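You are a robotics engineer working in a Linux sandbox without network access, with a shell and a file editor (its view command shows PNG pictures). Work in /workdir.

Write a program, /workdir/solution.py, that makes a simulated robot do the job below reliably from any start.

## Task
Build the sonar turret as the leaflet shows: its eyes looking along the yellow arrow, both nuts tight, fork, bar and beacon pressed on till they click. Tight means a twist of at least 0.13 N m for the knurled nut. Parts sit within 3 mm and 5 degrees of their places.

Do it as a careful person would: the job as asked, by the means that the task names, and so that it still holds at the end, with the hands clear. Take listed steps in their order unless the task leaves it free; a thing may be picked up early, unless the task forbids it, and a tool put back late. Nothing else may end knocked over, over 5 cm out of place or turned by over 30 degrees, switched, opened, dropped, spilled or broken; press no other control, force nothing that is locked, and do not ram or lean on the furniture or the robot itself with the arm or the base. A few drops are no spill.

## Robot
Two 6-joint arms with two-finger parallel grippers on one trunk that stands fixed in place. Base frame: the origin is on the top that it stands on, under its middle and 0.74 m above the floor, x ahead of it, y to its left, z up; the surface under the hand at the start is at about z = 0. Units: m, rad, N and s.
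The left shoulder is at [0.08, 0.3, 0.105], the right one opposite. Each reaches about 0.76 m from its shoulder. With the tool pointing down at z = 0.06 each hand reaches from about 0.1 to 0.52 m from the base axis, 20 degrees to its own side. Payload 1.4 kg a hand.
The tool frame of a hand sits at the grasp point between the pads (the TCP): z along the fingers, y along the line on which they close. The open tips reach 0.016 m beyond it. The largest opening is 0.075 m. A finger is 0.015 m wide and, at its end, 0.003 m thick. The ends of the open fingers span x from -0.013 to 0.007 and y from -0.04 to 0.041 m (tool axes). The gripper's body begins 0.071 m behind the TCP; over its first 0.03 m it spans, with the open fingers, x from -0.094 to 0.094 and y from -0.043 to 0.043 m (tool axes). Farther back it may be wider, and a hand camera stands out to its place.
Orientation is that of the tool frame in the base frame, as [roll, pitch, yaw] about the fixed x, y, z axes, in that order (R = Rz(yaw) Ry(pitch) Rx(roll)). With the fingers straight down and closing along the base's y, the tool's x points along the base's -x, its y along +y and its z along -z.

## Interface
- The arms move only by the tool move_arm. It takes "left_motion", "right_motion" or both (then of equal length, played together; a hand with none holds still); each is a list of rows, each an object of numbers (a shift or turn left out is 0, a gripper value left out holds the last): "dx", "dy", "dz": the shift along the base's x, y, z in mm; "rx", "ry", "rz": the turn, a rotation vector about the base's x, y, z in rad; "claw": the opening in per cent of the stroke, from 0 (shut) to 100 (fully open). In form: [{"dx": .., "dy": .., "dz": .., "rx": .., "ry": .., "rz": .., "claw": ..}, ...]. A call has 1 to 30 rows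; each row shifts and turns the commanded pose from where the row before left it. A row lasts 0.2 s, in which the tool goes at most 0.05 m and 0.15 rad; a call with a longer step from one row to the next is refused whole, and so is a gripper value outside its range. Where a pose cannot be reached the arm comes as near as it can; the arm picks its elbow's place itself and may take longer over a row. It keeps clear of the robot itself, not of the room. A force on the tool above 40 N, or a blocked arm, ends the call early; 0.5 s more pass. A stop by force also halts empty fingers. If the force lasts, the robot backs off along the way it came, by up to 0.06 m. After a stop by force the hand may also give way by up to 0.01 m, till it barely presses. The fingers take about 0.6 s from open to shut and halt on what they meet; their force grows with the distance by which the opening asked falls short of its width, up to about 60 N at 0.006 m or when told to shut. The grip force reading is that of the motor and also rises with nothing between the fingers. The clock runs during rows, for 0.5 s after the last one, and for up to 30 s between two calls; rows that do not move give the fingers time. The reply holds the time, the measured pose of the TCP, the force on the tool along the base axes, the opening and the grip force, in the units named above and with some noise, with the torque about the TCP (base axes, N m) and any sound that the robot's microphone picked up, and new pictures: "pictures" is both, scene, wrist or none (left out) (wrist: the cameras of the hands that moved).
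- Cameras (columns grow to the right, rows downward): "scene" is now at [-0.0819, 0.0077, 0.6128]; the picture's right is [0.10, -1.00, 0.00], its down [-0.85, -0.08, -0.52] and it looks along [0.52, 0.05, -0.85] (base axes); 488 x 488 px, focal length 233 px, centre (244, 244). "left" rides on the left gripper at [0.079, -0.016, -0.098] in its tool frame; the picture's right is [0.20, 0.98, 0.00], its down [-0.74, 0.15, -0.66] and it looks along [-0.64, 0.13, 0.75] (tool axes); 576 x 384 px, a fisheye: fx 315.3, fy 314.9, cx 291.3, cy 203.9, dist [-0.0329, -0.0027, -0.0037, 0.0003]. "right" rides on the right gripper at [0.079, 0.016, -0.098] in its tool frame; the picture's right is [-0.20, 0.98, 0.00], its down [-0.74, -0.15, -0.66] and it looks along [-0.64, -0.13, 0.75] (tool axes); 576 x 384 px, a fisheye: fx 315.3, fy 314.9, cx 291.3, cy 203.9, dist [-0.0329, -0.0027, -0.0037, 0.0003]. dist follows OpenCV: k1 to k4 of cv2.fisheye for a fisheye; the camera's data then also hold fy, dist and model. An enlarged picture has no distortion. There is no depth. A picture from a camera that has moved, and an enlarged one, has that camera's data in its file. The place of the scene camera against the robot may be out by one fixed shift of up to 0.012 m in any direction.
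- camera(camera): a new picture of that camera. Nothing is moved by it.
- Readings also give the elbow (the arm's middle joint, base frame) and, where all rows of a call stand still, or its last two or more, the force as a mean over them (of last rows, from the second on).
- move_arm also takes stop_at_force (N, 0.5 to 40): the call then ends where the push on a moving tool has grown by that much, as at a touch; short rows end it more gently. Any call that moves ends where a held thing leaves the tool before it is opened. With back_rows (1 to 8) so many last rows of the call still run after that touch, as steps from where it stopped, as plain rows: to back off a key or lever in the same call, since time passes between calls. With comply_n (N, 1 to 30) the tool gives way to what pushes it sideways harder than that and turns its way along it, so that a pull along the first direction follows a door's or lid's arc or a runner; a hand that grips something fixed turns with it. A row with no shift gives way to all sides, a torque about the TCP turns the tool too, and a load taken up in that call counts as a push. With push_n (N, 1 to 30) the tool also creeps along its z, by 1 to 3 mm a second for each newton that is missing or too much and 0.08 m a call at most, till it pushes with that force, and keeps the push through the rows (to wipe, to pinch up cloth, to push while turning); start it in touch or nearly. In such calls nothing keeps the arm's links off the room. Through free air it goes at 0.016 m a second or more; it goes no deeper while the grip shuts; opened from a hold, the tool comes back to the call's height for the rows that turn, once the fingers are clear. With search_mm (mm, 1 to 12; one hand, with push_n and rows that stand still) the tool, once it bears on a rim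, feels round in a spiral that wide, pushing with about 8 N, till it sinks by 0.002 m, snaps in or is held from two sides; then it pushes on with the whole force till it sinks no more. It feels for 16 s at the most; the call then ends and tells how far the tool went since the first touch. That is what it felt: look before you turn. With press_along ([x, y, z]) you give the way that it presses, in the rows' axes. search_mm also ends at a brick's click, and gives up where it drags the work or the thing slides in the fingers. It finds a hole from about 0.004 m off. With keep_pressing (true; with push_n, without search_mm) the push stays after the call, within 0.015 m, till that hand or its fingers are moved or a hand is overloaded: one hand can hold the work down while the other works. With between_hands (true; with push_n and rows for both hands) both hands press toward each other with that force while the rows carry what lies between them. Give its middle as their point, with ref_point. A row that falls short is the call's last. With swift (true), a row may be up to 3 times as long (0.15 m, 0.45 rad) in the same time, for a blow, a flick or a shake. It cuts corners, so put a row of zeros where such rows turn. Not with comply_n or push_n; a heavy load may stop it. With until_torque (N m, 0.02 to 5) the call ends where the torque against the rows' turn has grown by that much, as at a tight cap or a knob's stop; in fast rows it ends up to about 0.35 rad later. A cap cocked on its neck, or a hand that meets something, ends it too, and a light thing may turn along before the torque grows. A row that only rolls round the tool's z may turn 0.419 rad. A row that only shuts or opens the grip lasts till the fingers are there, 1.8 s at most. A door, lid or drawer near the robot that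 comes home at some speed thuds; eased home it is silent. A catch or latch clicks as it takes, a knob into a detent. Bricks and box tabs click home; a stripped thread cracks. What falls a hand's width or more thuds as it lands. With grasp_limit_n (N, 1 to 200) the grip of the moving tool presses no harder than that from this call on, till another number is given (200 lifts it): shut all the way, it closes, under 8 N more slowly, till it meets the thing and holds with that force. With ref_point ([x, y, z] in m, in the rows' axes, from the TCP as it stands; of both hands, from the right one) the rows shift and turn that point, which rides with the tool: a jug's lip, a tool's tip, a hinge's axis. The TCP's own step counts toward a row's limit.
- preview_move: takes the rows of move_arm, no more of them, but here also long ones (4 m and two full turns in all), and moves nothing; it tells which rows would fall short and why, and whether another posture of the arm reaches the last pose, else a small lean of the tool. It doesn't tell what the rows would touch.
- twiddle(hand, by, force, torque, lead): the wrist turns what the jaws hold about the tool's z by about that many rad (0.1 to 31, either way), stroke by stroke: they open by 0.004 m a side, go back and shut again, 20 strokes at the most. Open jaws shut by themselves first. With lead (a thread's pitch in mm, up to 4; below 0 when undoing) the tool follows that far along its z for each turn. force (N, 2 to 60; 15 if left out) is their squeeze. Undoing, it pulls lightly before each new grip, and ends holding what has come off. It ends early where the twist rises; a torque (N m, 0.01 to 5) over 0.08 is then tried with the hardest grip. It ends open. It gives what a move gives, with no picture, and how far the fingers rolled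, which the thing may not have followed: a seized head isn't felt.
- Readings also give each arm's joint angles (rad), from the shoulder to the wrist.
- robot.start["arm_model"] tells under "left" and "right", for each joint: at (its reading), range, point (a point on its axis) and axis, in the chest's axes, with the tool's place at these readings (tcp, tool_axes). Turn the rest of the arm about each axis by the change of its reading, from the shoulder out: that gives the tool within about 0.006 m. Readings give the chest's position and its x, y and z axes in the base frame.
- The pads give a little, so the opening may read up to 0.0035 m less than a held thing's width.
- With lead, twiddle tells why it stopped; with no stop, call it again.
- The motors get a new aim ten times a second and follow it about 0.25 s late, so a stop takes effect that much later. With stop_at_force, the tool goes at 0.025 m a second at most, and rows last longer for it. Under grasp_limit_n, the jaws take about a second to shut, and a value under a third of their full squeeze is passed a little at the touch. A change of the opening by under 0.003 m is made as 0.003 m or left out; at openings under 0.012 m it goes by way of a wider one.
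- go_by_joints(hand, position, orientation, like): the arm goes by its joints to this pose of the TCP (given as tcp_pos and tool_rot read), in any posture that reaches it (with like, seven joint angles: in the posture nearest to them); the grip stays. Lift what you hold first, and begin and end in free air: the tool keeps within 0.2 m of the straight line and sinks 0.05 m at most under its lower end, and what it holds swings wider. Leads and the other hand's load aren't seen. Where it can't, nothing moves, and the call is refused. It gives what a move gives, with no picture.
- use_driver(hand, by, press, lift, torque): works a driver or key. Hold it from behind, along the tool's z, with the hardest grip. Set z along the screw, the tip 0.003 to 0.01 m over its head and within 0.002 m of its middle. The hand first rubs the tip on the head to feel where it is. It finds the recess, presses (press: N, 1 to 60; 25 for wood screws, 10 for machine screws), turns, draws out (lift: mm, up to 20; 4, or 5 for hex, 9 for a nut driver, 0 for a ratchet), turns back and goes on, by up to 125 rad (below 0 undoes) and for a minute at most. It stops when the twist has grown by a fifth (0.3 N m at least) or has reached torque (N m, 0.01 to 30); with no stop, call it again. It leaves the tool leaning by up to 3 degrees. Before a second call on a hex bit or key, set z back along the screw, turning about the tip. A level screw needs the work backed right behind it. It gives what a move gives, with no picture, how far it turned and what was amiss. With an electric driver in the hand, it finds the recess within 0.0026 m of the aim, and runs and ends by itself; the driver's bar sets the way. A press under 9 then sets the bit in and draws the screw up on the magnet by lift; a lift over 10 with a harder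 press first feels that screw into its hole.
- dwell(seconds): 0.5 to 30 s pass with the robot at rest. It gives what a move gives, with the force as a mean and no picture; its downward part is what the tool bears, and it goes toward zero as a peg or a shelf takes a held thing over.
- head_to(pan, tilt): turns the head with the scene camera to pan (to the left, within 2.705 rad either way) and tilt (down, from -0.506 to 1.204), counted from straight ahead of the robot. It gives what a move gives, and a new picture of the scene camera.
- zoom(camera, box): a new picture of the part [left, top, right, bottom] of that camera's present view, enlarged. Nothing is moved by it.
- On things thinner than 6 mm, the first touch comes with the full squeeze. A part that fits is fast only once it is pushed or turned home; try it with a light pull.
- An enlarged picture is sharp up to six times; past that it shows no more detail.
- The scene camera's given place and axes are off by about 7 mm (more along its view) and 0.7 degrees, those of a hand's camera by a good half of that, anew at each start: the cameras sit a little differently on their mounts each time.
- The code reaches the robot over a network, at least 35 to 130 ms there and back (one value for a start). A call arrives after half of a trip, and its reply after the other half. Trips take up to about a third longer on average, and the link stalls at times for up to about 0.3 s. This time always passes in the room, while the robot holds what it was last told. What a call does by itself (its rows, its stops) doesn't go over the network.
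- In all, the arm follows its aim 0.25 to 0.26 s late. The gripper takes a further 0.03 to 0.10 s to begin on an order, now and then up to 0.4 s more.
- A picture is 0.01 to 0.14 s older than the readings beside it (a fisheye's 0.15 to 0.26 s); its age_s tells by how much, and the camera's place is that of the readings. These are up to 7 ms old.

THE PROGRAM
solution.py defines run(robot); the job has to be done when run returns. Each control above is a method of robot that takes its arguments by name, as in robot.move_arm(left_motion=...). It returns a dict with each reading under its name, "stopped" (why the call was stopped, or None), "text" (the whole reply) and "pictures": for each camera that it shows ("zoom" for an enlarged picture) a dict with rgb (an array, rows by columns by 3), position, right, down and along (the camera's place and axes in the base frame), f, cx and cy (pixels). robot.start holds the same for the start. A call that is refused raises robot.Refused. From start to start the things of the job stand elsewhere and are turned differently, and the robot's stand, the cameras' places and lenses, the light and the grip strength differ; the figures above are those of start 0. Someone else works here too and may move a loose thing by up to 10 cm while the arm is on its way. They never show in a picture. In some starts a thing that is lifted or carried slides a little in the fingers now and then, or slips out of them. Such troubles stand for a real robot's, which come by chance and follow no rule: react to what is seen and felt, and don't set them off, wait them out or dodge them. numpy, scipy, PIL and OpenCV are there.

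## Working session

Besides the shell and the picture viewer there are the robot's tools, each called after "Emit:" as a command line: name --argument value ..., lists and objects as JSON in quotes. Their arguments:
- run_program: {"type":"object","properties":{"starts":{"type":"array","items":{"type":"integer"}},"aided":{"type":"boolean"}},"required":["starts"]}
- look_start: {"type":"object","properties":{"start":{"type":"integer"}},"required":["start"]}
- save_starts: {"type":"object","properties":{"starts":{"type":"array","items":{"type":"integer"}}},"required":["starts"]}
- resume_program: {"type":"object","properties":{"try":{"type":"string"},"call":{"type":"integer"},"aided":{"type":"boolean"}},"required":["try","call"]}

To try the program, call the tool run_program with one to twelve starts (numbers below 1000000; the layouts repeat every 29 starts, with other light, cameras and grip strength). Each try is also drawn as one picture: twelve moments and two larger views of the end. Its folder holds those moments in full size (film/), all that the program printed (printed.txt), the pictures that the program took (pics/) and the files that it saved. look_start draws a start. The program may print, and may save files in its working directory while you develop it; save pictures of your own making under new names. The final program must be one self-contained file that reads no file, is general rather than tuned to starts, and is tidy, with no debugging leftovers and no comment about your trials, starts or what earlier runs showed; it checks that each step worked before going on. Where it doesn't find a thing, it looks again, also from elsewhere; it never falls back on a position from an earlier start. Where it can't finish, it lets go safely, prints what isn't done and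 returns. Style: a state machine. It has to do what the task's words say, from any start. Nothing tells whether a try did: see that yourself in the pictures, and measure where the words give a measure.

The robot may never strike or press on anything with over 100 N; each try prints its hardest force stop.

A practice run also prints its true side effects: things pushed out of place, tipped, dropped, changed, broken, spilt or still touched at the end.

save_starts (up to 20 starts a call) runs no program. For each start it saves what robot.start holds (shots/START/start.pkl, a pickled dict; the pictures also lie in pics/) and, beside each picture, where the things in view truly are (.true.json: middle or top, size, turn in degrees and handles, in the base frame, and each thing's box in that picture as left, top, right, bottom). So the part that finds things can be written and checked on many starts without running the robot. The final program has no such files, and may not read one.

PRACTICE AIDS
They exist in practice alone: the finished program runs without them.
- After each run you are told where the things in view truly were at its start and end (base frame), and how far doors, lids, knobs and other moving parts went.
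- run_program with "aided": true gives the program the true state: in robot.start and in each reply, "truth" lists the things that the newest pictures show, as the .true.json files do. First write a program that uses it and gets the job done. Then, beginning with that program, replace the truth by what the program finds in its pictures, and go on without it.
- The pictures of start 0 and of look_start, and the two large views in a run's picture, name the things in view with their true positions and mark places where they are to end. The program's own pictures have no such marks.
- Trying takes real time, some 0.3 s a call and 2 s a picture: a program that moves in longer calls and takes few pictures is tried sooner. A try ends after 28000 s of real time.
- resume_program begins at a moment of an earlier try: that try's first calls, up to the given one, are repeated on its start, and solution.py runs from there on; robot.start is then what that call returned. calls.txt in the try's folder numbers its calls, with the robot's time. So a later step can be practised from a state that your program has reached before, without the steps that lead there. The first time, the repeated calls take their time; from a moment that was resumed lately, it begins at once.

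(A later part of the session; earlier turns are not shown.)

```bash
cd /workdir; cat dev/pc_job.py
```

```text
from pb_hands import *


# ---------------------------------------------------------------- where the turret is built

SOLES = grid((-58, 58), (-30, 30), (0,)) * MM


def site_costs(bench, terrain, sites):
    """How awkward it is to build the turret with its foot at each of a stack of level poses.
    To get at a part that lies by the arm's base, the hand needs the room beyond it."""
    back, base = np.array([inv(site) for site in sites]), apply(bench.stand.pose, bench.left.base)
    costs = (norm((sites[:, :3, 3] - base)[:, :2]) - 0.27) ** 2 / 0.06 ** 2
    costs += (np.maximum(apply(inv(bench.board), sites[:, :3, 3])[:, 1] + 0.01, 0) / 0.04) ** 2
    from_tall = MM * cv2.distanceTransform((terrain.heights < 0.09).astype(np.uint8), cv2.DIST_L2, 5)
    costs += 20 * shortfall(from_tall[tuple(terrain.cells(sites[:, :3, 3]).T)], 0.19) ** 2
    for part in bench.parts[1:]:
        if part.known:
            points, outward = apply(part.pose, part.shape.vertices[::5]), (part.middle - base) * (1, 1, 0)
            points = np.vstack([points, points + unit(outward) * 0.1 * (norm(outward) < 0.11)])
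            points = apply(back, points)[..., :2]
            gap = norm(np.maximum(np.abs(points) - bench.foot.shape.high[:2], 0)).min(1)
            costs += 3 * shortfall(gap, 0.045) ** 2 + shortfall(norm(points).min(1), 0.13) ** 2
    return costs


def free_sites(bench, terrain):
    """Poses in which the foot would stand level and free."""
    base = apply(bench.stand.pose, bench.left.base) * (1, 1, 0)
    sites = np.array([pose(rot(yaw * DEG * Z), base + rot(bearing * DEG * Z) @ X * reach * MM) for reach, bearing, yaw
                      in grid(range(215, 330, 12), np.arange(-90, 50, 2.5), range(0, 180, 15))])
    cells = terrain.cells(apply(sites, grid(np.linspace(-68, 68, 15), np.linspace(-40, 40, 9), (0,)) * MM))
    highest, lowest = (t.heights[cells[..., 0], cells[..., 1]] for t in (terrain.widened(9), terrain))
    free = (highest.max(1) - lowest.min(1) < MM) & (highest.max(1) < BOARD_TOP + MM)
    sites[:, 2, 3] = lowest.min(1) - bench.foot.shape.low[2]
    return sites[free & terrain.usable[cells[..., 0], cells[..., 1]].all(1)]


# ---------------------------------------------------------------- the state machine

MOST_MISHAPS, MOST_PICKS = 8, 24
ASIDE = ((0, 0), (0.05, 0), (0.03, 0.07), (0.03, -0.07), (-0.07, 0))


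class Job(Hands):
    """Each state is a method that does one step and gives the next state, or None at the end."""

    def __init__(self, robot):
        super().__init__(robot)
        self.joints = leaflet(*self.parts)
        self.arm, self.calibrated, self.plan = self.left, [], None
        self.site_tries, self.picks, self.mishaps, self.searched = 0, 0, 0, False

    def run(self):
        state = self.wake
        while state:
            try:
                state = state()
            except Trouble as trouble:
                print(f'{state.__name__}: {trouble}')
                self.mishaps += 1
                if state == self.give_up or self.board is None:
                    break
                state = self.recover if self.mishaps <= MOST_MISHAPS else self.give_up
        undone = [joint.title for joint in self.joints if not joint.done]
        print('Not done: ' + ', '.join(undone) + '.' if undone else 'The turret is built.')

    @property
    def joint(self):
        return next((joint for joint in self.joints if not joint.done), None)

    @property
    def held(self):
        return next((part for part in self.parts if part.parent in self.arms), None)

    def use(self, arm, mark):
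        """Changes over to an arm; before its first work it is measured against the mark."""
        if arm is not self.arm:
            self.park(self.arm)
            self.arm = arm
        if arm not in self.calibrated:
            if not self.calibrate(arm, mark):
                mark.lose()
                raise Trouble(f'the {arm.side} hand does not see the {mark.name}')
            self.calibrated.append(arm)

    def wake(self):
        """Takes the arms out of the view and finds the board and the parts."""
        for arm in self.arms:
            arm.follow([DRAWN_BACK, PARKED])
        self.survey(self.aim_head())
        return self.choose

    def choose(self):
        joint = self.joint
        if not joint:
            return self.finish
        if not self.foot.known:
            return self.search
        if not self.calibrated:
            return self.measure
        if self.held:
            return self.put_back if self.held is self.foot else self.deliver
        if joint.part.parent is joint.base or joint.part.known and joint.caught and joint.is_on():
            return self.fasten
        if not joint.part.known or not (self.searched or all(part.known for part in self.parts)):
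            return self.search
        return self.settle if joint is self.joints[0] and self.site_tries < 3 else self.fetch

    def measure(self):
        """Measures the left arm against the foot, and again if the foot was moved meanwhile."""
        before = self.foot.pose
        self.use(self.left, self.foot)
        self.park(self.left)
        view = self.overview()
        if colour_agreement(self.foot.kind, view, before, self.bodies([self.foot])) < 0.6:
            self.foot.lose()
            self.calibrated.clear()
            self.stand.loosen(spreads((25, 25, 0), (0, 0, 1)))
            raise Trouble('the foot was moved')
        return self.choose

    def visit(self, spot, arms):
        """Takes the camera of one of the arms to where it sees the spot. Tells whether it did."""
        space = self.space()
        for arm in arms:
            costs, postures = self.vantages(arm, space, spot, 0.11, ASIDE)
            if len(costs):
                self.park(self.arms[arm is self.left])
                self.arm = arm
                self.travel(arm, space, postures[costs.argmin()])
                return True
        return False

    def search(self):
        """Looks for lost parts from above, then with the hands from near, starting where they were last.
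        If the one that is needed does not turn up, later searches cover the whole desk."""
        sought = self.joint.part if self.foot.known else self.foot
        last = (sought if norm(sought.pose[:3, 3]) else self.foot).middle
        self.park(self.arm)
        self.survey(self.overview())
        lines = [np.linspace(low + 0.03, high - 0.03, round((high - low) / 0.11)) for low, high in self.area]
        spots = apply(self.board, grid(*lines, (0.015,)))
        for spot in sorted([*spots, at(*last[:2], 0.015)], key=lambda spot: norm(spot - last)):
            lost = [part for part in self.parts if not part.parent]
            if not lost or self.searched and sought.known:
                break
            if self.visit(spot, [self.arm] if self.held else self.arms):
                self.look_round(self.arm, lost, spot)
        self.searched = True
        if not sought.known:
            self.area = DESK
            self.mishaps += 2
            raise Trouble(f'the {sought.name} is nowhere to be seen')
        return self.choose

    def settle(self):
        """Moves the foot if it stands askew, too near to other parts or out of easy reach."""
        foot, grips, arm, space = self.foot, GRIPS['foot'], self.left, self.space([self.foot])
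        self.site_tries += 1
        under = space.terrain.heights[tuple(space.terrain.cells(apply(foot.pose, SOLES)).T)]
        askew = foot.pose[2, 2] < np.cos(3 * DEG) or np.ptp(under) > MM
        staying = site_costs(self, space.terrain, foot.pose[None])[0] + 10 * askew
        sites = free_sites(self, space.terrain)
        costs = site_costs(self, space.terrain, sites) if len(sites) else []
        taking, tools = grips.rate(space, arm, foot.pose)
        options = [(staying + taking.min() * 2 - 1.5, None, None)]
        for i, half_turn in itertools.product(np.argsort(costs)[:12], (0, np.pi)):
            site = sites[i] @ turn(half_turn * Z)
            total = costs[i] + taking + grips.table[2] + grips.rate(space, arm, site, GAP / 2)[0]
            options.append((total.min(), np.unravel_index(total.argmin(), total.shape), site))
        _, grip, site = min(options, key=lambda option: option[0])
        if site is None:
            self.site_tries = 3
            return self.choose
        self.use(arm, foot)
        if self.pick(arm, foot, grip, tools[grip]):
            self.look(arm, [foot])
            self.set_down(arm, foot, site @ inv(foot.local), site)
            self.identify(arm, foot)
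        return self.choose

    def pick(self, arm, part, grip, tool):
        """Takes a part with the grip, unless it turns out to lie otherwise. Tells whether it did."""
        grips = GRIPS[part.name]
        width = grips.table[1][grip]
        self.approach(arm, self.space(), tool, opening=width + 2 * GAP)
        if not self.identify(arm, part):
            return False
        costs, tools = grips.rate(self.space([part]), arm, part.pose)
        moved = difference(tools[grip], tool)
        if np.isinf(costs[grip]) or norm(moved[:3]) > 0.02 or norm(moved[3:]) > 20 * DEG:
            return False
        self.take(arm, part, tools[grip], width)
        return True

    def fetch(self):
        """Picks the next part up, so that it gets to its seat with the fewest changes of grip."""
        joint, space = self.joint, self.space([self.joint.part])
        self.picks += 1
        if self.picks > MOST_PICKS:
            print(f'{joint.title} cannot be brought into a fit grip')
            return self.give_up
        placing = joint.grips.rate(space, self.left, joint.place(joint.release), GAP / 2)[0]
        self.plan = Plan(joint.grips, space, {self.left: placing, self.right: placing + np.inf},
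                         joint.part.pose, joint.shunned)
        cost, arm, grip, tool = self.plan.best()
        if np.isinf(cost):
            return self.dislodge
        self.use(arm, joint.part)
        joint.shunned.append((arm, tool))
        if self.pick(arm, joint.part, grip, tool):
            joint.shunned.clear()
            self.boldness = 0
        else:
            joint.shunned.pop()
        return self.choose

    def dislodge(self):
        """Looks from near at a part that no hand can take, and shoves it to where one can.
        Where no shove would do, it is tried with less room to spare."""
        part = self.joint.part
        if not part.examined and self.visit(part.middle, self.arms):
            self.identify(self.arm, part)
            return self.choose
        T, middle = part.pose, part.middle
        cost, arm, start, end = self.plan.shove(self.space(), T)
        if cost > DETOUR_COST and self.boldness < 4:
            self.boldness += 2
            return self.choose
        if np.isinf(cost):
            part.lose()
            raise Trouble(f'there is no way to take {self.joint.title}')
        self.use(arm, part)
        self.approach(arm, self.space(), start, opening=SHUT)
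        if self.identify(arm, part) and norm(part.middle - middle) < 0.015 and part.kind.turn_from(part.pose, T) < 0.3:
            self.shove(arm, part, *shifted(np.array([start, end]), (part.middle - middle) * (1, 1, 0)))
            self.identify(arm, part)
        return self.choose

    def deliver(self):
        """Carries the held part over its seat, or sets it down to be taken in a better grip."""
        joint, part, arm, space = self.joint, self.held, self.arm, self.space()
        if not self.look_in_hand(arm, part):
            return self.put_back
        seats = joint.grips.variants(joint.home)
        costs = space.costs(arm, joint.base.pose @ shifted(seats, joint.release * Z) @ inv(part.local),
                            arm.width, GAP / 2) + (0 if arm is self.left else np.inf)
        if np.isinf(costs.min()) and not self.plan.stops:
            self.plan.add_stops()
        cost, tool, resting = self.plan.set_down(arm, part.local, arm.width)
        if np.isinf(min(cost, costs.min())):
            return self.put_back
        if cost < costs.min():
            self.set_down(arm, part, tool, resting)
            self.identify(arm, part)
            return self.choose
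        joint.seat = seats[costs.argmin()]
        self.approach(arm, space, joint.tool(joint.entry + 0.012), 0.0)
        self.look(arm, joint.marks)
        return self.insert

    def put_back(self):
        part = self.held
        self.put_away(self.arm, part)
        self.identify(self.arm, part)
        return self.choose

    def insert(self):
        joint = self.joint
        self.offer(self.arm, joint)
        joint.seat, joint.caught = joint.home, False
        resting = joint.place(joint.release if joint.fastening else 0.0)
        self.let_go(self.arm, joint.part, joint.base, resting, spreads((1, 1, 2 + joint.release / MM / 3), 2))
        return self.fasten

    def fasten(self):
        """Checks that the part sits in its place, and presses or screws it home."""
        joint, arm = self.joint, self.left
        joint.part.attach(joint.base)
        seen = norm(arm.middle - joint.part.middle) < 0.1 and self.inspect(arm, joint)
        if not (seen and joint.is_on()):
            joint.part.loosen(spreads(2, 3))
            if not (self.visit(joint.part.middle, [arm]) and self.inspect(arm, joint)):
                joint.part.lose()
                raise Trouble(f'{joint.title} did not stay on its seat')
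        if not joint.is_on():
            joint.part.attach(self.room)
            raise Trouble(f'{joint.title} sits askew')
        if joint.fastening == 'screw':
            print(f'{joint.title} withstood {self.screw(arm, joint):.2f} N m')
            joint.part.loosen(spreads((0, 0, 2), 0))
            if not (self.inspect(arm, joint) and joint.within(3 * MM)):
                raise Trouble(f'{joint.title} is not down on the plate')
        elif joint.fastening == 'snap':
            if not joint.caught:
                self.push(arm, joint, (9, 16, 21, 26, 31))
            if not joint.caught:
                raise Trouble(f'{joint.title} did not click')
        elif not joint.within(2 * MM):
            self.push(arm, joint, (4, 8))
            joint.part.loosen(spreads((0, 0, 5), 1))
            if not (self.inspect(arm, joint) and joint.within(2.5 * MM)):
                raise Trouble(f'{joint.title} does not go down')
        axes = np.kron(np.eye(2), joint.base.pose[:3, :3])
        joint.part.put(joint.base, joint.place(), axes @ spreads((0.5, 0.5, 0.3), (0.4, 0.4, 1.5)) @ axes.T)
        self.inspect(arm, joint)
        joint.done, self.picks, self.mishaps = True, 0, 0
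        return self.choose

    def recover(self):
        """Gets the hand clear after a mishap. What it still holds is laid down at every second one."""
        arm, part = self.arm, self.held
        arm.play([{}] * 2)
        if part and arm.width < 8 * MM:
            part.lose()
        if arm.gripping and not self.held:
            arm.open(arm.width + 10 * MM)
        self.rise(arm, self.space(), 0.02)
        return self.put_back if self.held and self.mishaps % 2 == 0 else self.choose

    def give_up(self):
        if self.held:
            self.put_away(self.arm, self.held)
        return self.finish

    def finish(self):
        self.park(self.arm)


def run(robot):
    Job(robot).run()
```

```bash
cd /workdir; cat dev/p9_plan.py
```

```text
from p8_robot import *


# ---------------------------------------------------------------- free room for an arm

GAP = 6 * MM
HOVER = 35 * MM


def finger_points(zs, spacing):
    """Points of both fingers: x, y from the pad's face, z, the side, and 1 where the finger stands open."""
    points = []
    for z in zs:
        front, back, inner, outer = (np.interp(-z, -FINGER[:, 0], column) for column in FINGER.T[1:])
        for x, s in itertools.product(np.linspace(back, front, int((front - back) / spacing) + 2), SIDES):
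            points += [(x, s * y, z, s, opened) for y, opened in ((inner + 1, 0), (inner, 1), (outer, 1))]
    return np.array(points) * (MM, MM, MM, 1, 1)


def housing_points():
    rack = box((-97, 10), (-45, 45), (-100, -52), 'black')
    motor = lathe(at(-44), [(34, -200), (34, -100)], 'black', sides=10)
    camera = lathe(at(87, 0, -110), [(16.5, -32), (16.5, 32)], 'black', Y, sides=12)
    stick = box((10, 72), (-18, 18), (-125, -95), 'black')
    return np.pad(np.vstack([skin(solid, 16 * MM) for solid in (rack, motor, camera, stick)]), ((0, 0), (0, 2)))


TIPS = finger_points(np.arange(16, -15, -3), 5)
BODY = np.vstack([finger_points((-22, -31, -40, -49), 12), housing_points()])
WRIST = np.vstack([skin(lathe(at(74), [(31, 30), (31, 86)], 'black', sides=8), 22 * MM),
                   grid((30, 50), (-22, 22), (40, 86)) * MM])
GIRTH = 0.04 * np.vstack([circle(Z, 8), 0.7 * (circle(Z, 8) - Z), -Z])

# The robot keeps these balls of the gripper (middle, radius) off its upper arm and off these rods (ends, radius).
BALLS = np.array([(-9, 0, -6, 15), (-34, 0, -72, 52), (-60, 0, -128, 44), (77, 0, -113, 16)]) * MM
RODS = [(at(0, 0, 0), at(0, 0, 0.6), 0.035)]
RODS += [rod for x, y, _ in BASES.values() for rod in (
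    (at(x, y, 0), at(x, y, 0.08), 0.056), (at(x + 0.009, y - 0.093, 0.038), at(x + 0.009, y + 0.093, 0.038), 0.033))]


def from_rod(points, a, b):
    along = np.clip(((points - a) * (b - a)).sum(-1) / ((b - a) ** 2).sum(-1), 0, 1)
    return norm(points - a - along[..., None] * (b - a))


def own_room(arm, q):
    """How far the gripper is from where the robot holds it off itself, for a stack of readings."""
    frames = joint_frames(arm.base, q)
    balls = BALLS[:, :3].copy()
    balls[-1, 1] = arm.camera.local[1, 3]
    balls = apply(frames[-1], balls)
    rods = RODS + [(*frames[1:3, :, None, :3, 3], 0.048)]
    return np.min([from_rod(balls, a, b) - radius - BALLS[:, 3] for a, b, radius in rods], (0, 2))


def gripper_points(T, points, width, gap):
    """The points for a stack of tool poses, with the fingers gap off a thing of the width."""
    spread = points[:, 3] * (np.reshape(width, (-1, 1)) / 2 + points[:, 4] * gap)
    return apply(T, points[:, :3]) + spread[..., None] * T[:, None, :3, 1]


def way_up(T):
    """The direction nearest to upward in which open fingers slip off a thing."""
    return unit(Z - T[..., :3, 1] * T[..., 2:3, 1])


def shortfall(value, wanted):
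    return np.clip(1 - value / wanted, 0, None)


class Space:
    """Judges tool poses and paths by the room that they leave. Costs are infinite where there is none."""

    def __init__(self, terrain):
        self.terrain = terrain
        self.tight = terrain.widened(1)
        self.close = self.tight.widened(3)
        self.near = self.close.widened(4)
        self.wide = self.near.widened(6).widened(6)

    def body_room(self, arm, q, width, gap, load=()):
        """Clearance of the arm and the gripper's body under a small and a large side margin."""
        frames = arm.skeleton(q)
        elbow, wrist, neck = frames[2:5, :, None, :3, 3]
        spine = np.concatenate([elbow + (wrist - elbow) * np.linspace(0.3, 1, 7)[:, None],
                                (wrist + neck) / 2, neck], 1)
        points = [gripper_points(frames[-1], BODY, width, gap), apply(frames[3], WRIST),
                  (spine[:, :, None] + GIRTH).reshape(len(q), -1, 3)]
        points = np.concatenate(points + ([apply(frames[-1], load)] if len(load) else []), 1)
        from_other_arm = norm((points - apply(arm.parent.pose, arm.base * (1, -1, 1)))[..., :2]).min(1) - 0.06
        from_robot = np.minimum(own_room(arm, q), from_other_arm)
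        return [np.minimum(side.clearances(points).min(1), from_robot) for side in (self.near, self.wide)]

    def costs(self, arm, T, width, gap=GAP, headroom=HOVER):
        """Of a stack of poses at which the fingers take or leave a thing. The arm should reach higher by
        the headroom, and must by a little."""
        width, costs = np.broadcast_to(width, len(T)), np.full(len(T), np.inf)
        i = np.flatnonzero((T[:, 2, 2] < -0.2) & (np.abs(T[:, 2, 1]) < 0.7))
        q = arm.posture(T[i])
        reach = np.minimum(leeway(q), leeway(arm.posture(shifted(T[i], 0.015 * Z))))
        for refused in arm.refused:
            reach[np.abs(q - refused).max(1) < 0.12] = 0
        i, q, reach = (a[reach > 0.04] for a in (i, q, reach))
        tips = gripper_points(T[i], TIPS, width[i], gap)
        touch = np.minimum(self.tight.clearances(tips), self.tight.clearances(
            tips + 12 * MM * way_up(T[i])[:, None])).min(1)
        i, q, reach, tips, touch = (a[touch > 0.3 * MM] for a in (i, q, reach, tips, touch))
        if len(i):
            near, wide = self.body_room(arm, q, width[i], gap)
            reach = np.minimum(reach, leeway(arm.posture(shifted(T[i], headroom * Z)))).clip(0)
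            costs[i] = (np.where(near > 2 * MM, 0, np.inf) + 2 * shortfall(reach, 0.3) ** 2 + 3 * (reach < 0.04)
                        + shortfall(touch, 2.5 * MM) + 1.5 * (self.close.clearances(tips).min(1) < 0)
                        + shortfall(near, 10 * MM) + 0.7 * (wide < 0) + 3 * shortfall(own_room(arm, q), 0.02)
                        + 0.4 * q[:, 4] ** 2 + 0.05 * q[:, 5] ** 2 + 0.7 * (1 + T[i, 2, 2]) + 4 * T[i, 2, 1] ** 2)
        return costs

    def hover(self, arm, T, load, least=0.0):
        """The nearest pose over T from which the hand may swing away. load is points in the tool's frame."""
        rises = np.arange(least, 0.09, 5 * MM)
        tools = shifted(np.array([T] * len(rises)), rises[:, None] * way_up(T))
        q = arm.posture(tools)
        reached = np.logical_and.accumulate(leeway(q) > 0.02)
        if not reached.any():
            return T
        room = self.body_room(arm, q[reached], arm.width, 0, load)[0]
        return tools[np.minimum(room, 10 * MM).argmax()]

    def path(self, arm, goal, load):
        """Postures through which the arm gets to the goal."""
        def lifts(q):
            T = forward(arm.base, q)
            raised = [inverse(arm.base, shifted(T, h * Z)) for h in (0.03, 0.06, 0.1, 0.16)]
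            raised += [q - a * np.eye(6)[1] for a in (0.2, 0.45, 0.8)] + [(q + PARKED) / 2]
            return [[]] + [[p] for p in raised if leeway(p) > 0.02]

        def cost(route):
            q = np.vstack([np.linspace(a, b, int(np.abs(b - a).max() / 0.05) + 2)
                           for a, b in zip([arm.q] + route, route)])
            near, wide = self.body_room(arm, q, arm.width, 0, load)
            tips = arm.skeleton(q)[-1, :, :3, 3]
            from_ends = np.minimum(norm(tips - tips[0]), norm(tips - tips[-1]))
            danger = (shortfall(near, np.minimum(0.02, min(near[0], near[-1]) / 2 + from_ends / 4).clip(MM)) * 10
                      + shortfall(wide, 0.03).clip(0, 2) * np.minimum(from_ends / 0.05, 1))
            return 2 * danger.max() + norm(np.diff(tips, axis=0)).sum() + 0.03 * len(route), near.min(), near[[0, -1]]

        routes = [a + b + [goal] for a in lifts(arm.q) for b in lifts(goal)]
        (_, least, ends), route = min(((cost(route), route) for route in routes), key=lambda pair: pair[0][0])
        if least < min(0, *ends) - 2 * MM:
            raise Trouble(f'no free way for the {arm.side} arm')
        return route


# ---------------------------------------------------------------- ways to hold the parts

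PITCH_STEP = 7.5 * DEG
LEANS, LEAN_COSTS = np.arange(-4, 5), np.array([9, 6, 1.4, 0.35, 0, 0.35, 1.4, 6, 9])
REGRIP_COST, HELPER_COST, DETOUR_COST = 4.0, 3.0, 35.0
DOWN = np.diag([-1.0, 1, -1])
SHUT, SHOVE_GAP = 2 * MM, 9 * MM


class Grips:
    """A table of tool poses in a part's frame, with a column for each pitch about the closing line.
    Holds are (closing line, point between the pads, width, how far the tips may pass that point, cost).
    Stands are the ways up on which the part may be set down."""

    def __init__(self, name, holds, stands, force):
        self.kind, self.holds, self.stands, self.force = KINDS[name], holds, unit(stands), force

    def table(self):
        poses, widths, costs = [], [], []
        for axis, point, width, depths, cost in self.holds:
            for depth, y in itertools.product(depths, (axis, -axis)):
                z = Y if axis is Z else -Z
                start = pose(np.array([np.cross(y, z), y, z]).T, point * MM)
                poses.append([start @ turn(k * PITCH_STEP * Y) @ shift(at(-1.1, 0, depth - 16) * MM)
                              for k in range(48)])
                widths.append([width * MM] * 48)
                costs.append([cost + 0.15 * (depths[0] - depth)] * 48)
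        poses, widths, costs = np.array(poses), np.array(widths), np.array(costs)
        for row in range(len(poses)):
            bite = self.bite(poses[row], widths[row, 0])
            costs[row] += np.where(bite > 1.8 * MM, 3 * shortfall(bite, 4.5 * MM), np.inf)
        points = gripper_points(poses.reshape(-1, 4, 4), BODY, widths, GAP)
        for solid in self.kind.shape.solids:
            near = np.argwhere(norm(points - solid.centre) < solid.radius)
            inside = (points[tuple(near.T)] @ solid.planes[:, :3].T + solid.planes[:, 3]).max(1) < 0
            costs.flat[near[inside, 0]] = np.inf
        return poses, widths, costs

    def bite(self, tools, width):
        """How far the part's faces reach in between the pads; nothing where a wider piece is in the way."""
        x, y, z = np.moveaxis((self.kind.shape.skin - tools[:, None, :3, 3]) @ tools[:, :3, :3] / MM, -1, 0)
        inside = np.min([FINGER[0, 0] - z, FINGER[0, 1] - x, x - np.interp(-z, -FINGER[:, 0], FINGER[:, 2])], 0)
        free = np.where(np.abs(y) > width / MM / 2 + 0.8, inside, -9).max(1) < -1.5
        return MM * free * np.min([np.where(s * y > width / MM / 2 - 0.7, inside, -1).max(1) for s in SIDES], 0)

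    def variants(self, T):
        """All poses in which the part looks and works the same as at T."""
        if not self.kind.is_round:
            return T @ np.array(self.kind.alike)
        level = np.arctan2(T[2, 1], T[2, 0]) if abs(T[2, 2]) < 0.9 else 0.0
        return T @ np.array([turn((level + spin) * Z) for spin in np.arange(0, 360, 15) * DEG])

    def rate(self, space, arm, T, gap=GAP):
        """For each grip its cost with the part at T, and the tool's pose."""
        poses, widths, costs = self.table
        tools = self.variants(T)[:, None, None] @ poses
        usable = np.broadcast_to(np.isfinite(costs), tools.shape[:3])
        rated = np.full(usable.shape, np.inf)
        rated[usable] = space.costs(arm, tools[usable], np.broadcast_to(widths, usable.shape)[usable], gap)
        return rated.min(0), np.take_along_axis(tools, rated.argmin(0)[None, ..., None, None], 0)[0]

    def placings(self, terrain, spots):
        """Poses in which the part may be set down at the spots."""
        shape, found = self.kind.shape, []
        for up, spot in itertools.product(self.stands, spots):
            yaws = 1 if self.kind.is_round and abs(up[2]) > 0.9 else 12
            for yaw in np.arange(yaws) * 30 * DEG:
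                R = rot(yaw * Z) @ rot(swing(up, Z))
                found.append(terrain.rest(shape, pose(R, spot - R @ shape.centre)))
        return found


GRIPS = {grips.kind.name: grips for grips in (
    Grips('foot', [(Y, at(0, 0, 25), 27.2, (11, 8), 0)], [Z], 45),
    Grips('servo', [(Y, at(0, 0, 29), 20, (7, 5), 0), (Y, at(0, 0, 17), 20, (7, 4), 0),
                    (X, at(0, 0, 27.5), 54, (6, 4, 2), 0.3), (X, at(0, 0, 14), 40, (6, 3), 0.3),
                    (Z, at(-8, 0, 18.3), 36.6, (6, 3), 0.5)], [Z, Y, -Y], 35),
    Grips('plate', [(Y, at(0, 0, 2), 35.6, (5, 3, 1), 0)], [Z], 35),
    Grips('nut', [(Y, at(0, 0, 8), 19.5, (6, 4, 2, 0, -2), 0), (Y, at(0, 0, 5), 19.5, (3, 1.5), 0.8)], [Z, Y], 30),
    Grips('fork', [(X, at(0, 0, 24), 57.8, (6, 4, 2, 0), 0), (Y, at(0, 0, 11.8), 15.8, (4, 2), 0.5),
                   (Z, at(0, 0, 6.9), 13.8, (4, 2), 1)], [(0, 1, -0.07)], 35),
    Grips('sensor', [(X, at(0, 0, 21), 46, (4, 2, 0, -1), 0), (X, at(0, -7.5, 13), 38.9, (3, 1), 0),
                     (Z, at(0, 0, 13.5), 27, (4, 2), 0)], [Y, -Y, (0, 0.39, 0.92)], 40),
    Grips('bar', [(Y, at(0, 0, 6), 16, (4, 2), 0), (X, at(0, 0, 4), 62, (2, 0), 0.5),
                  (Z, at(0, 0, 8), 16, (5, 2), 0.5)], [Z, Y], 35),
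    Grips('beacon', [(Y, at(0, 0, 16), 17.5, (6, 4, 2), 0)], [(0, 1, -0.05)], 35))}


def free_spots(terrain, radius, arms, count):
    """Level places with room for a thing of the radius, handy for the arms and some way apart."""
    coarse = terrain.widened(2).heights[::4, ::4]
    rough = cv2.morphologyEx(coarse, cv2.MORPH_GRADIENT, np.ones((3, 3))) > MM
    level = ~rough & (coarse < BOARD_TOP + MM) & terrain.usable[::4, ::4]
    room = 4 * MM * cv2.distanceTransform(level.astype(np.uint8), cv2.DIST_L2, 5)
    cells = np.argwhere(room > radius)
    points = np.c_[cells * 4 * MM + terrain.CORNER, coarse[tuple(cells.T)]]
    merits = np.minimum(room[tuple(cells.T)] - radius, 0.05)
    for arm in arms:
        merits -= 8 * (norm(points[:, :2] - apply(arm.parent.pose, arm.base)[:2]) - 0.28) ** 2
    spots = []
    while len(spots) < count and np.isfinite(merits).any():
        spots.append(points[merits.argmax()])
        merits[norm(points - spots[-1]) < 0.07] = -np.inf
    return spots


def shoving_tools():
    """Poses of the shut hand, upright and leaning, with the lowest bit of its tips just over the origin."""
    leans = np.vstack([ORIGIN] + [angle * DEG * circle(Z, 12) for angle in (15, 30, 42, 52)])
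    tools = np.array([pose(rot(lean) @ rot(yaw * DEG * Z) @ DOWN) for lean in leans for yaw in range(0, 360, 30)])
    for tool, tips in zip(tools, gripper_points(tools, TIPS, SHUT, 0)):
        lowest = tips[:, 2].min()
        tool[:3, 3] = -np.r_[tips[tips[:, 2] < lowest + 3 * MM, :2].mean(0), lowest - 1.5 * MM]
    return tools


class Plan:
    """The cheapest chain of picks that brings a part into a grip in which it can be put where it belongs.
    finish holds, for each arm, the cost of ending in each grip."""

    def __init__(self, grips, space, finish, T, shunned=()):
        self.grips, self.space, self.finish, self.onward, self.stops = grips, space, finish, dict(finish), []
        self.first = {arm: grips.rate(space, arm, T) for arm in finish}
        for arm, failed in shunned:
            costs, tools = self.first[arm]
            costs += 3 * ((tools[..., :3, :3] * failed[:3, :3]).sum((-1, -2)) > 1 + 2 * np.cos(20 * DEG))
        for arm in finish:
            self.first[arm][0][:] += 0 if np.isfinite(finish[arm]).any() else HELPER_COST
        if self.best()[0] > REGRIP_COST + 1:
            self.add_stops()

    def best(self):
        """The cost of the whole chain, and the arm, grip and tool pose of its first pick."""
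        options = []
        for arm, (costs, tools) in self.first.items():
            total = costs + self.grips.table[2] + self.onward[arm]
            grip = np.unravel_index(total.argmin(), total.shape)
            options.append((total[grip], arm, grip, tools[grip]))
        return min(options, key=lambda option: option[0])

    def shove(self, crowded, T):
        """For a part at T that cannot be taken: the cost of going on by shoving it, the arm, and the tool's poses
        behind it before and after. crowded is the space with the part in it. A shove that does not make the
        part free to take may still get it to a handier distance from the arms' bases."""
        grips, space, shape = self.grips, self.space, self.grips.kind.shape
        points, middle, tools = apply(T, shape.skin), apply(T, shape.centre), shoving_tools()
        sunk = min(space.terrain.clearances(points).min(), 0) - 2 * MM
        bases = {arm: apply(arm.parent.pose, arm.base) * (1, 1, 0) for arm in self.first}

        def awkwardness(point):
            distance = min(norm((point - base)[:2]) for base in bases.values())
            return max(0.15 - distance, distance - 0.5, 0) / 0.15

        options = [(np.inf, None, None, None)]
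        for heading, arm, swivel in itertools.product(circle(Z, 16), self.first, (0, 1)):
            in_line = np.abs((points - middle) @ np.cross(Z, heading)) < 8 * MM
            tip = middle * (1, 1, 0) - heading * (((middle - points[in_line]) @ heading).max() + SHOVE_GAP)
            floor = -space.close.clearances(tip) * Z
            starts = shifted(tools, tip + floor)
            costs = crowded.costs(arm, starts, SHUT, 0, 0.02) + 3 * (1 - (starts[:, :3, 1] @ heading) ** 2)
            costs += np.inf if floor[2] + 6 * MM > points[in_line, 2].max() else 0
            for way in np.arange(0.015, 0.1, 0.015)[:, None] * heading:
                starts, costs = starts[np.isfinite(costs)], costs[np.isfinite(costs)]
                if not len(costs) or space.terrain.clearances(points + way).min() < sunk:
                    break
                reach = tip + way + heading * SHOVE_GAP / 2
                ends = shifted(turn(swivel * swing(tip - bases[arm], reach - bases[arm]), tip) @ starts, reach - tip)
                costs = np.maximum(costs, space.costs(arm, ends, SHUT, 0, 0.02))
                there, gain = space.terrain.rest(shape, shifted(T, way)), awkwardness(middle) - awkwardness(middle + way)
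                rest = min(DETOUR_COST * (2 - gain) if gain > 0.04 else np.inf,
                           *((grips.rate(space, taker, there)[0] + grips.table[2] + self.onward[taker]).min()
                             for taker in self.first))
                options.append((costs.min() + rest + 5 * norm(way), arm, starts[costs.argmin()], ends[costs.argmin()]))
        return min(options, key=lambda option: option[0])

    def add_stops(self):
        """Allows for setting the part down and taking it anew, up to three times."""
        finish = self.finish
        takers = [arm for arm in finish if np.isfinite(finish[arm]).any()]
        nearest = min(finish, key=lambda arm: self.first[arm][0].min())
        arms = [arm for arm in finish if arm in takers or arm is nearest]
        spots = free_spots(self.space.terrain, self.grips.kind.shape.radius + 0.012, arms, 3)
        poses = self.grips.placings(self.space.terrain, spots)
        if not poses:
            return
        rated = {arm: np.array([self.grips.rate(self.space, arm, T)[0] for T in poses]) for arm in arms}
        for _ in range(3):
            rest = REGRIP_COST + np.min([(rated[arm] + self.grips.table[2] + self.onward[arm]).min((1, 2))
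                                         for arm in arms], 0)
            for arm in arms:
                setting = (rated[arm] + rest[:, None, None]).min(0)
                self.onward[arm] = np.min([finish[arm]] + [np.roll(setting, lean, 1) + cost
                                                           for lean, cost in zip(LEANS, LEAN_COSTS)], 0)
        self.stops = [(cost, T) for cost, T in zip(rest, poses) if np.isfinite(cost)]

    def set_down(self, arm, held, width):
        """For a part whose pose in the tool's frame is held: the cost of going on by way of a stop,
        the tool's pose there, and the pose in which the part will come to rest."""
        options = [(np.inf, None, None)]
        shape = self.grips.kind.shape
        for rest, T in self.stops:
            tools = self.grips.variants(T) @ inv(held)
            tools = tools[np.abs(tools[:, 2, 1]) < 0.2]
            middle, ground = apply(T, shape.centre), apply(T, shape.vertices)[:, 2].min()
            for lean, cost in zip(LEANS, LEAN_COSTS) if len(tools) else ():
                leaning = np.array([turn(lean * PITCH_STEP * tool[:3, 1], middle) @ tool for tool in tools])
                leaning[:, 2, 3] += ground - apply(leaning @ held, shape.vertices)[..., 2].min(1)
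                costs = self.space.costs(arm, leaning, width, GAP / 2)
                options.append((rest + cost + costs.min(), leaning[costs.argmin()], tools[costs.argmin()] @ held))
        return min(options, key=lambda option: option[0])
```

```bash
cd /workdir; cat dev/p8_robot.py; cat dev/p5_kin.py
```

```text
from p5_kin import *
from p7_belief import *


# ---------------------------------------------------------------- the robot's cameras and arms

STROKE = 0.075
ROW_KEYS, ROW_UNITS = ('dx', 'dy', 'dz', 'rx', 'ry', 'rz'), np.repeat([MM, 1], 3)
DRAWN_BACK, PARKED = np.array([(0, -0.6, 0, 1.4, 0, 0), (0, -0.35, -0.85, 1.2, 0, 0)])

# Sections of a finger along the tool's z: z, front x, back x, inner y, outer y.
FINGER = np.array([(16, 7, -4.73, -0.18, 2.77), (-4.24, 5.89, -22.79, 0.28, 6.78), (-36, 6.59, -53.78, 2.8, 17.26),
                   (-49, 7, -97, 4, 26)])


class Trouble(Exception):
    """A step did not go as it should."""


@functools.lru_cache(8)
def finger_shape(width):
    solids = []
    for s in SIDES:
        corners = [[(x, s * (width / MM / 2 + y), z) for x, y in
                    ((front, inner), (front, outer), (back, inner), (back, inner + 1.5))]
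                   for z, front, back, inner, outer in FINGER]
        solids += [Solid(a + b, 'black') for a, b in zip(corners, corners[1:])]
    return Shape(solids, floor=-24 * MM)


def read_tool(reply, side):
    return pose(Rotation.from_euler('xyz', reply[side + '_tool_rot']).as_matrix(), reply[side + '_tcp_pos'])


def straight_rows(step, pace=0.045):
    """Equal rows for a shift and a turn, each shifting by no more than the pace."""
    n = int(max(norm(step[:3]) / pace, norm(step[3:]) / 0.145)) + 1
    return [dict(zip(ROW_KEYS, (step / ROW_UNITS / n).tolist()))] * n


def rows_through(poses):
    return [row for A, B in zip(poses, poses[1:]) for row in straight_rows(difference(B, A))]


class Link:
    """The line to the robot; keeps the arms' readings fresh and counts the snaps that are heard."""

    def __init__(self, robot):
        self.robot, self.arms, self.reply, self.snaps = robot, [], robot.start, 0

    def __call__(self, control, **arguments):
        try:
            self.reply = getattr(self.robot, control)(**arguments)
        except self.robot.Refused as refusal:
            raise Trouble(f'{control} was refused: {refusal}')
        self.snaps += any(sound in str(self.reply.get('heard')) for sound in ('snap', 'click'))
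        for arm in self.arms if control != 'zoom' else ():
            arm.read(self.reply)
        return self.reply


class Fingers(Frame):
    name = 'fingers'

    @property
    def shape(self):
        return finger_shape(self.parent.width)


class HandCamera(Frame):
    def __init__(self, belief, arm, picture):
        super().__init__(belief, arm, inv(arm.read_pose) @ camera_pose(picture), spreads(3.5, 0.35))
        self.arm, self.bias = arm, 0.0
        self.focal, self.centre = np.array([picture['f'], picture['fy']]), np.array([picture['cx'], picture['cy']])
        self.distortion, self.size = picture['dist'], np.array(picture['rgb'].shape[1::-1])

    def pixels(self, seen):
        """Of points in the camera's frame, in its fisheye picture."""
        angle = np.arctan2(norm(seen[..., :2]), seen[..., 2])[..., None]
        bent = angle * (1 + sum(k * angle ** (2 * i + 2) for i, k in enumerate(self.distortion)))
        return self.centre + self.focal * bent * unit(seen[..., :2])

    def view(self, points, margin):
        """An enlarged picture of the points, with a margin (m) round them."""
        seen = apply(inv(self.pose), points)
        pixels = np.clip(self.pixels(seen), 0, self.size)
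        low, high = pixels.min(0), pixels.max(0)
        side = np.clip((high - low).max() + 2 * margin * self.focal[0] / norm(seen).min(), 160, self.size[1])
        corner = np.clip((low + high - side) / 2, 0, self.size - side)
        bounds = [*corner.tolist(), *(corner + side).tolist()]
        picture = self.arm.link('zoom', camera=self.arm.side, box=bounds)['pictures']['zoom']
        view = View(picture, self.pose, self.bias)
        self.bias = view.bias
        return view


class Arm(Frame):
    """The frame is the tool's. Each joint is off its reading by a fixed amount, by play that
    changes as it moves, and by a flex that grows with its load's lever."""

    OFFSET = np.array([1.5, 1.5, 1.5, 1.5, 1.5, 3.5]) * DEG
    PLAY = np.array([0.15, 0.15, 0.15, 0.3, 0.3, 0.4]) * DEG
    FLEX, FLEX_SPREAD = np.full(6, 3 * DEG), np.full(6, 2 * DEG)
    WEIGHT_AT = np.array([-0.044, 0, -0.11])
    STIFFNESS = np.array([80, 80, 80, 10, 10, 10])

    def __init__(self, belief, stand, link, side):
        self.link, self.side, self.base = link, side, BASES[side]
        self.errors = np.array([np.zeros(6), np.zeros(6), self.FLEX])
        self.q = inverse(self.base, read_tool(link.reply, side))
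        super().__init__(belief, stand, None, np.diag(np.square(np.r_[self.OFFSET, self.PLAY, self.FLEX_SPREAD])))
        self.read(link.reply)
        self.command, self.gripping, self.refused = self.read_pose, False, []
        link.arms.append(self)
        self.camera = HandCamera(belief, self, link.reply['pictures'][side])
        self.fingers = Fingers(belief, self, np.eye(4), spreads(0, 0), finger_shape(STROKE).centre)

    def read(self, reply):
        self.read_pose, self.width = read_tool(reply, self.side), reply[self.side + '_grip_width']
        q = inverse(self.base, self.read_pose)
        q = np.where(np.isnan(q), self.q, q)
        travel = np.maximum(np.abs(q - self.q) - 0.001, 0)
        kept = np.exp(-(travel + 0.2 * travel.max()) / 0.1)
        play = np.arange(6, 12) + self.slots.start
        self.belief.P[play] *= kept[:, None]
        self.belief.P[:, play] *= kept
        self.belief.P[play, play] += (1 - kept ** 2) * self.PLAY ** 2
        self.errors[1] *= kept
        self.q, self.levers = q, self.levers_at(q)
        self.correct(np.zeros(18))

    def levers_at(self, q):
        frames = joint_frames(self.base, q)
        return -jacobian(frames, apply(frames[-1], self.WEIGHT_AT))[2]

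    def bend(self, levers):
        return self.errors[0] + self.errors[1] + self.errors[2] * levers

    def correct(self, step):
        self.errors += step.reshape(3, 6)
        self.frames = joint_frames(self.base, self.q + self.bend(self.levers))
        self.local = self.frames[-1]

    def own_slope(self, point):
        J = jacobian(self.parent.pose @ self.frames, point)
        return np.c_[J, J, J * self.levers]

    def posture(self, T):
        """The readings at which the tool truly has the pose, or each of a stack of poses."""
        q = inverse(self.base, inv(self.parent.pose) @ T)
        return q - self.bend(self.levers_at(q) if q.ndim == 1 else self.levers)

    def skeleton(self, q):
        """The joints' frames in the room at these readings."""
        return self.parent.pose @ joint_frames(self.base, q + self.bend(self.levers))

    def play(self, rows, **options):
        """Runs rows; gives the last reply."""
        for first in range(0, len(rows), 30):
            reply = self.link('move_arm', **{self.side + '_motion': rows[first:first + 30]}, **options)
            if reply['stopped'] or 'leant on' in reply['text']:
                self.command = self.read_pose
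                raise Trouble(f"the {self.side} arm was stopped: {reply['stopped'] or 'it touched something'}")
            for row in rows[first:first + 30]:
                self.command = nudge(self.command, np.array([row.get(key, 0) for key in ROW_KEYS]) * ROW_UNITS)
        return reply

    def move(self, rows, **options):
        """Runs rows in free air. Where they end is what later presses are reckoned from."""
        self.play(rows, **options)
        self.command = self.read_pose

    def follow(self, postures):
        """Goes by its joints through the postures, with a breath at each."""
        rows = []
        for a, b in zip([self.q] + postures, postures):
            poses = forward(self.base, np.linspace(a, b, 21))
            steps = np.array([difference(B, A) for A, B in zip(poses, poses[1:])])
            n = int(21 * max(norm(steps[:, :3]).max() / 0.045, norm(steps[:, 3:]).max() / 0.14)) + 1
            rows += rows_through(forward(self.base, np.linspace(a, b, n + 1))) + [{}]
        self.move(rows)
        if not self.is_at(postures[-1]):
            raise Trouble(f'the {self.side} arm fell short')

    def is_at(self, q):
        missed = difference(forward(self.base, q), self.read_pose)
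        return norm(missed[:3]) < 0.035 and norm(missed[3:]) < 0.2

    def way_to(self, T):
        """The shift and turn, as read, that bring the tool truly to the pose."""
        q = self.posture(T)
        if leeway(q) < -0.01:
            raise Trouble(f"a pose is out of the {self.side} arm's reach")
        return difference(forward(self.base, q), self.read_pose)

    def glide(self, T, within=1.5 * MM, pace=15 * MM, tries=3):
        """Goes straight to the pose, and again by what it missed. Gives what it misses in the end."""
        for left in range(tries, -1, -1):
            step = self.way_to(T)
            missed = max(norm(step[:3]), 0.04 * norm(step[3:]))
            if not left and missed > 4 * MM and 'would meet' in self.link.reply['text']:
                self.refused.append(self.posture(T))
            if missed < within or not left:
                return missed
            self.move(straight_rows(step, pace) + [{}])

    def strained(self, T, force, point):
        """The command under which the tool, at the pose, presses with a force (a vector) at a point."""
        q = self.posture(T)
        if leeway(q) < -0.01:
            raise Trouble(f"a pose is out of the {self.side} arm's reach")
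        return forward(self.base, q + force @ jacobian(self.skeleton(q), point)[:3] / self.STIFFNESS)

    def press(self, T, force=ORIGIN, point=ORIGIN, pace=4 * MM):
        """Makes for the pose without minding what it misses, to press there with the force."""
        return self.play(straight_rows(difference(self.strained(T, force, point), self.command), pace) + [{}] * 2)

    def trace(self, poses, forces, point, **options):
        """Presses on its way through the poses, one a row."""
        commands = [self.strained(T, force, point) for T, force in zip(poses, forces)]
        return self.play(rows_through([self.command] + commands) + [{}] * 2, **options)

    def open(self, width):
        if self.gripping or abs(width - self.width) > 1.5 * MM:
            self.gripping = False
            self.move([{'claw': 100 * min(width / STROKE, 1)}])

    def shut(self, force, width):
        """Grips a thing of the width."""
        self.gripping = True
        self.play([{'claw': 0}], grasp_limit_n=force)
        if not -4 * MM < self.width - width < 2.5 * MM:
            raise Trouble(f'the {self.side} fingers closed to {self.width / MM:.0f} mm, not {width / MM:.0f} mm')
from p1_geom import *


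# ---------------------------------------------------------------- the arms' linkage
# Joints: swivel, shoulder, elbow, wrist pitch, wrist yaw, roll; at zero the upper arm
# stands upright and the rest points ahead. Postures and poses may come in stacks.

LINKS = np.array([(0, 0, 0), (0.02, 0, 0), (0, 0, 0.264), (0.245, 0, 0.06), (0.074, 0, 0), (0, 0, 0)])
AXES = np.array([Z, Y, Y, Y, Z, X])
TOOL = pose(np.array([Z, Y, -X]), (0.1664, 0, -0.044))
LOWEST = np.array([-2.58, -1.536, -1.536, -1.536, -1.536, -2.059])
HIGHEST = np.array([2.58, 2.059, 1.483, 1.536, 1.536, 2.059])
BASES = {'left': np.array([0.06, 0.3, 0.105]), 'right': np.array([0.06, -0.3, 0.105])}


def joint_frames(base, q):
    """The frame after each joint, and last the tool's."""
    frames = [shift(base)]
    for link, axis, angle in zip(LINKS, AXES, np.moveaxis(q, -1, 0)[..., None, None]):
        spin = np.pad(np.cross(np.eye(3), axis), (0, 1))
        frames.append(frames[-1] @ (shift(link) + np.sin(angle) * spin + (1 - np.cos(angle)) * spin @ spin))
    return np.array(frames[1:] + [frames[-1] @ TOOL])


def forward(base, q):
    return joint_frames(base, q)[-1]


def inverse(base, T):
    """Joint angles for a tool pose; not-a-number where it is too far."""
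    R = T[..., :3, :3]
    x, y, z = np.moveaxis(T[..., :3, 3] - base - R @ (TOOL[:3, 3] @ TOOL[:3, :3]), -1, 0)
    swivel = np.arctan2(y, x)
    cos, sin = np.cos(swivel)[..., None], np.sin(swivel)[..., None]
    ahead, aside = cos * R[..., 0, :] + sin * R[..., 1, :], cos * R[..., 1, :] - sin * R[..., 0, :]
    pitch, yaw = np.arctan2(-R[..., 2, 2], ahead[..., 2]), np.arcsin(np.clip(aside[..., 2], -1, 1))
    upper, fore, crook = LINKS[2, 2], norm(LINKS[3]), np.arctan2(LINKS[3, 2], LINKS[3, 0])
    out, up = np.hypot(x, y) - LINKS[1, 0] - LINKS[4, 0] * np.cos(pitch), z + LINKS[4, 0] * np.sin(pitch)
    cosine = (out ** 2 + up ** 2 - upper ** 2 - fore ** 2) / (2 * upper * fore)
    bend = np.arccos(np.where(np.abs(cosine) < 1, cosine, np.nan))
    shoulder = np.arctan2(out, up) - np.arctan2(fore * np.sin(bend), upper + fore * cosine)
    elbow = bend + crook - np.pi / 2
    wrist = (pitch - shoulder - elbow + np.pi) % (2 * np.pi) - np.pi
    return np.stack([swivel, shoulder, elbow, wrist, yaw, np.arctan2(aside[..., 0], aside[..., 1])], -1)


def leeway(q):
    """How far the joints are from their nearest stop; below zero where the pose is out of reach."""
    return np.nan_to_num(np.minimum(q - LOWEST, HIGHEST - q).min(-1), nan=-1.0)


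def jacobian(frames, point):
    """Shift of a point of the tool, and its turn, for each joint."""
    axes = np.einsum('nij,nj->ni', frames[:6, :3, :3], AXES)
    return np.c_[np.cross(axes, point - frames[:6, :3, 3]), axes].T
```

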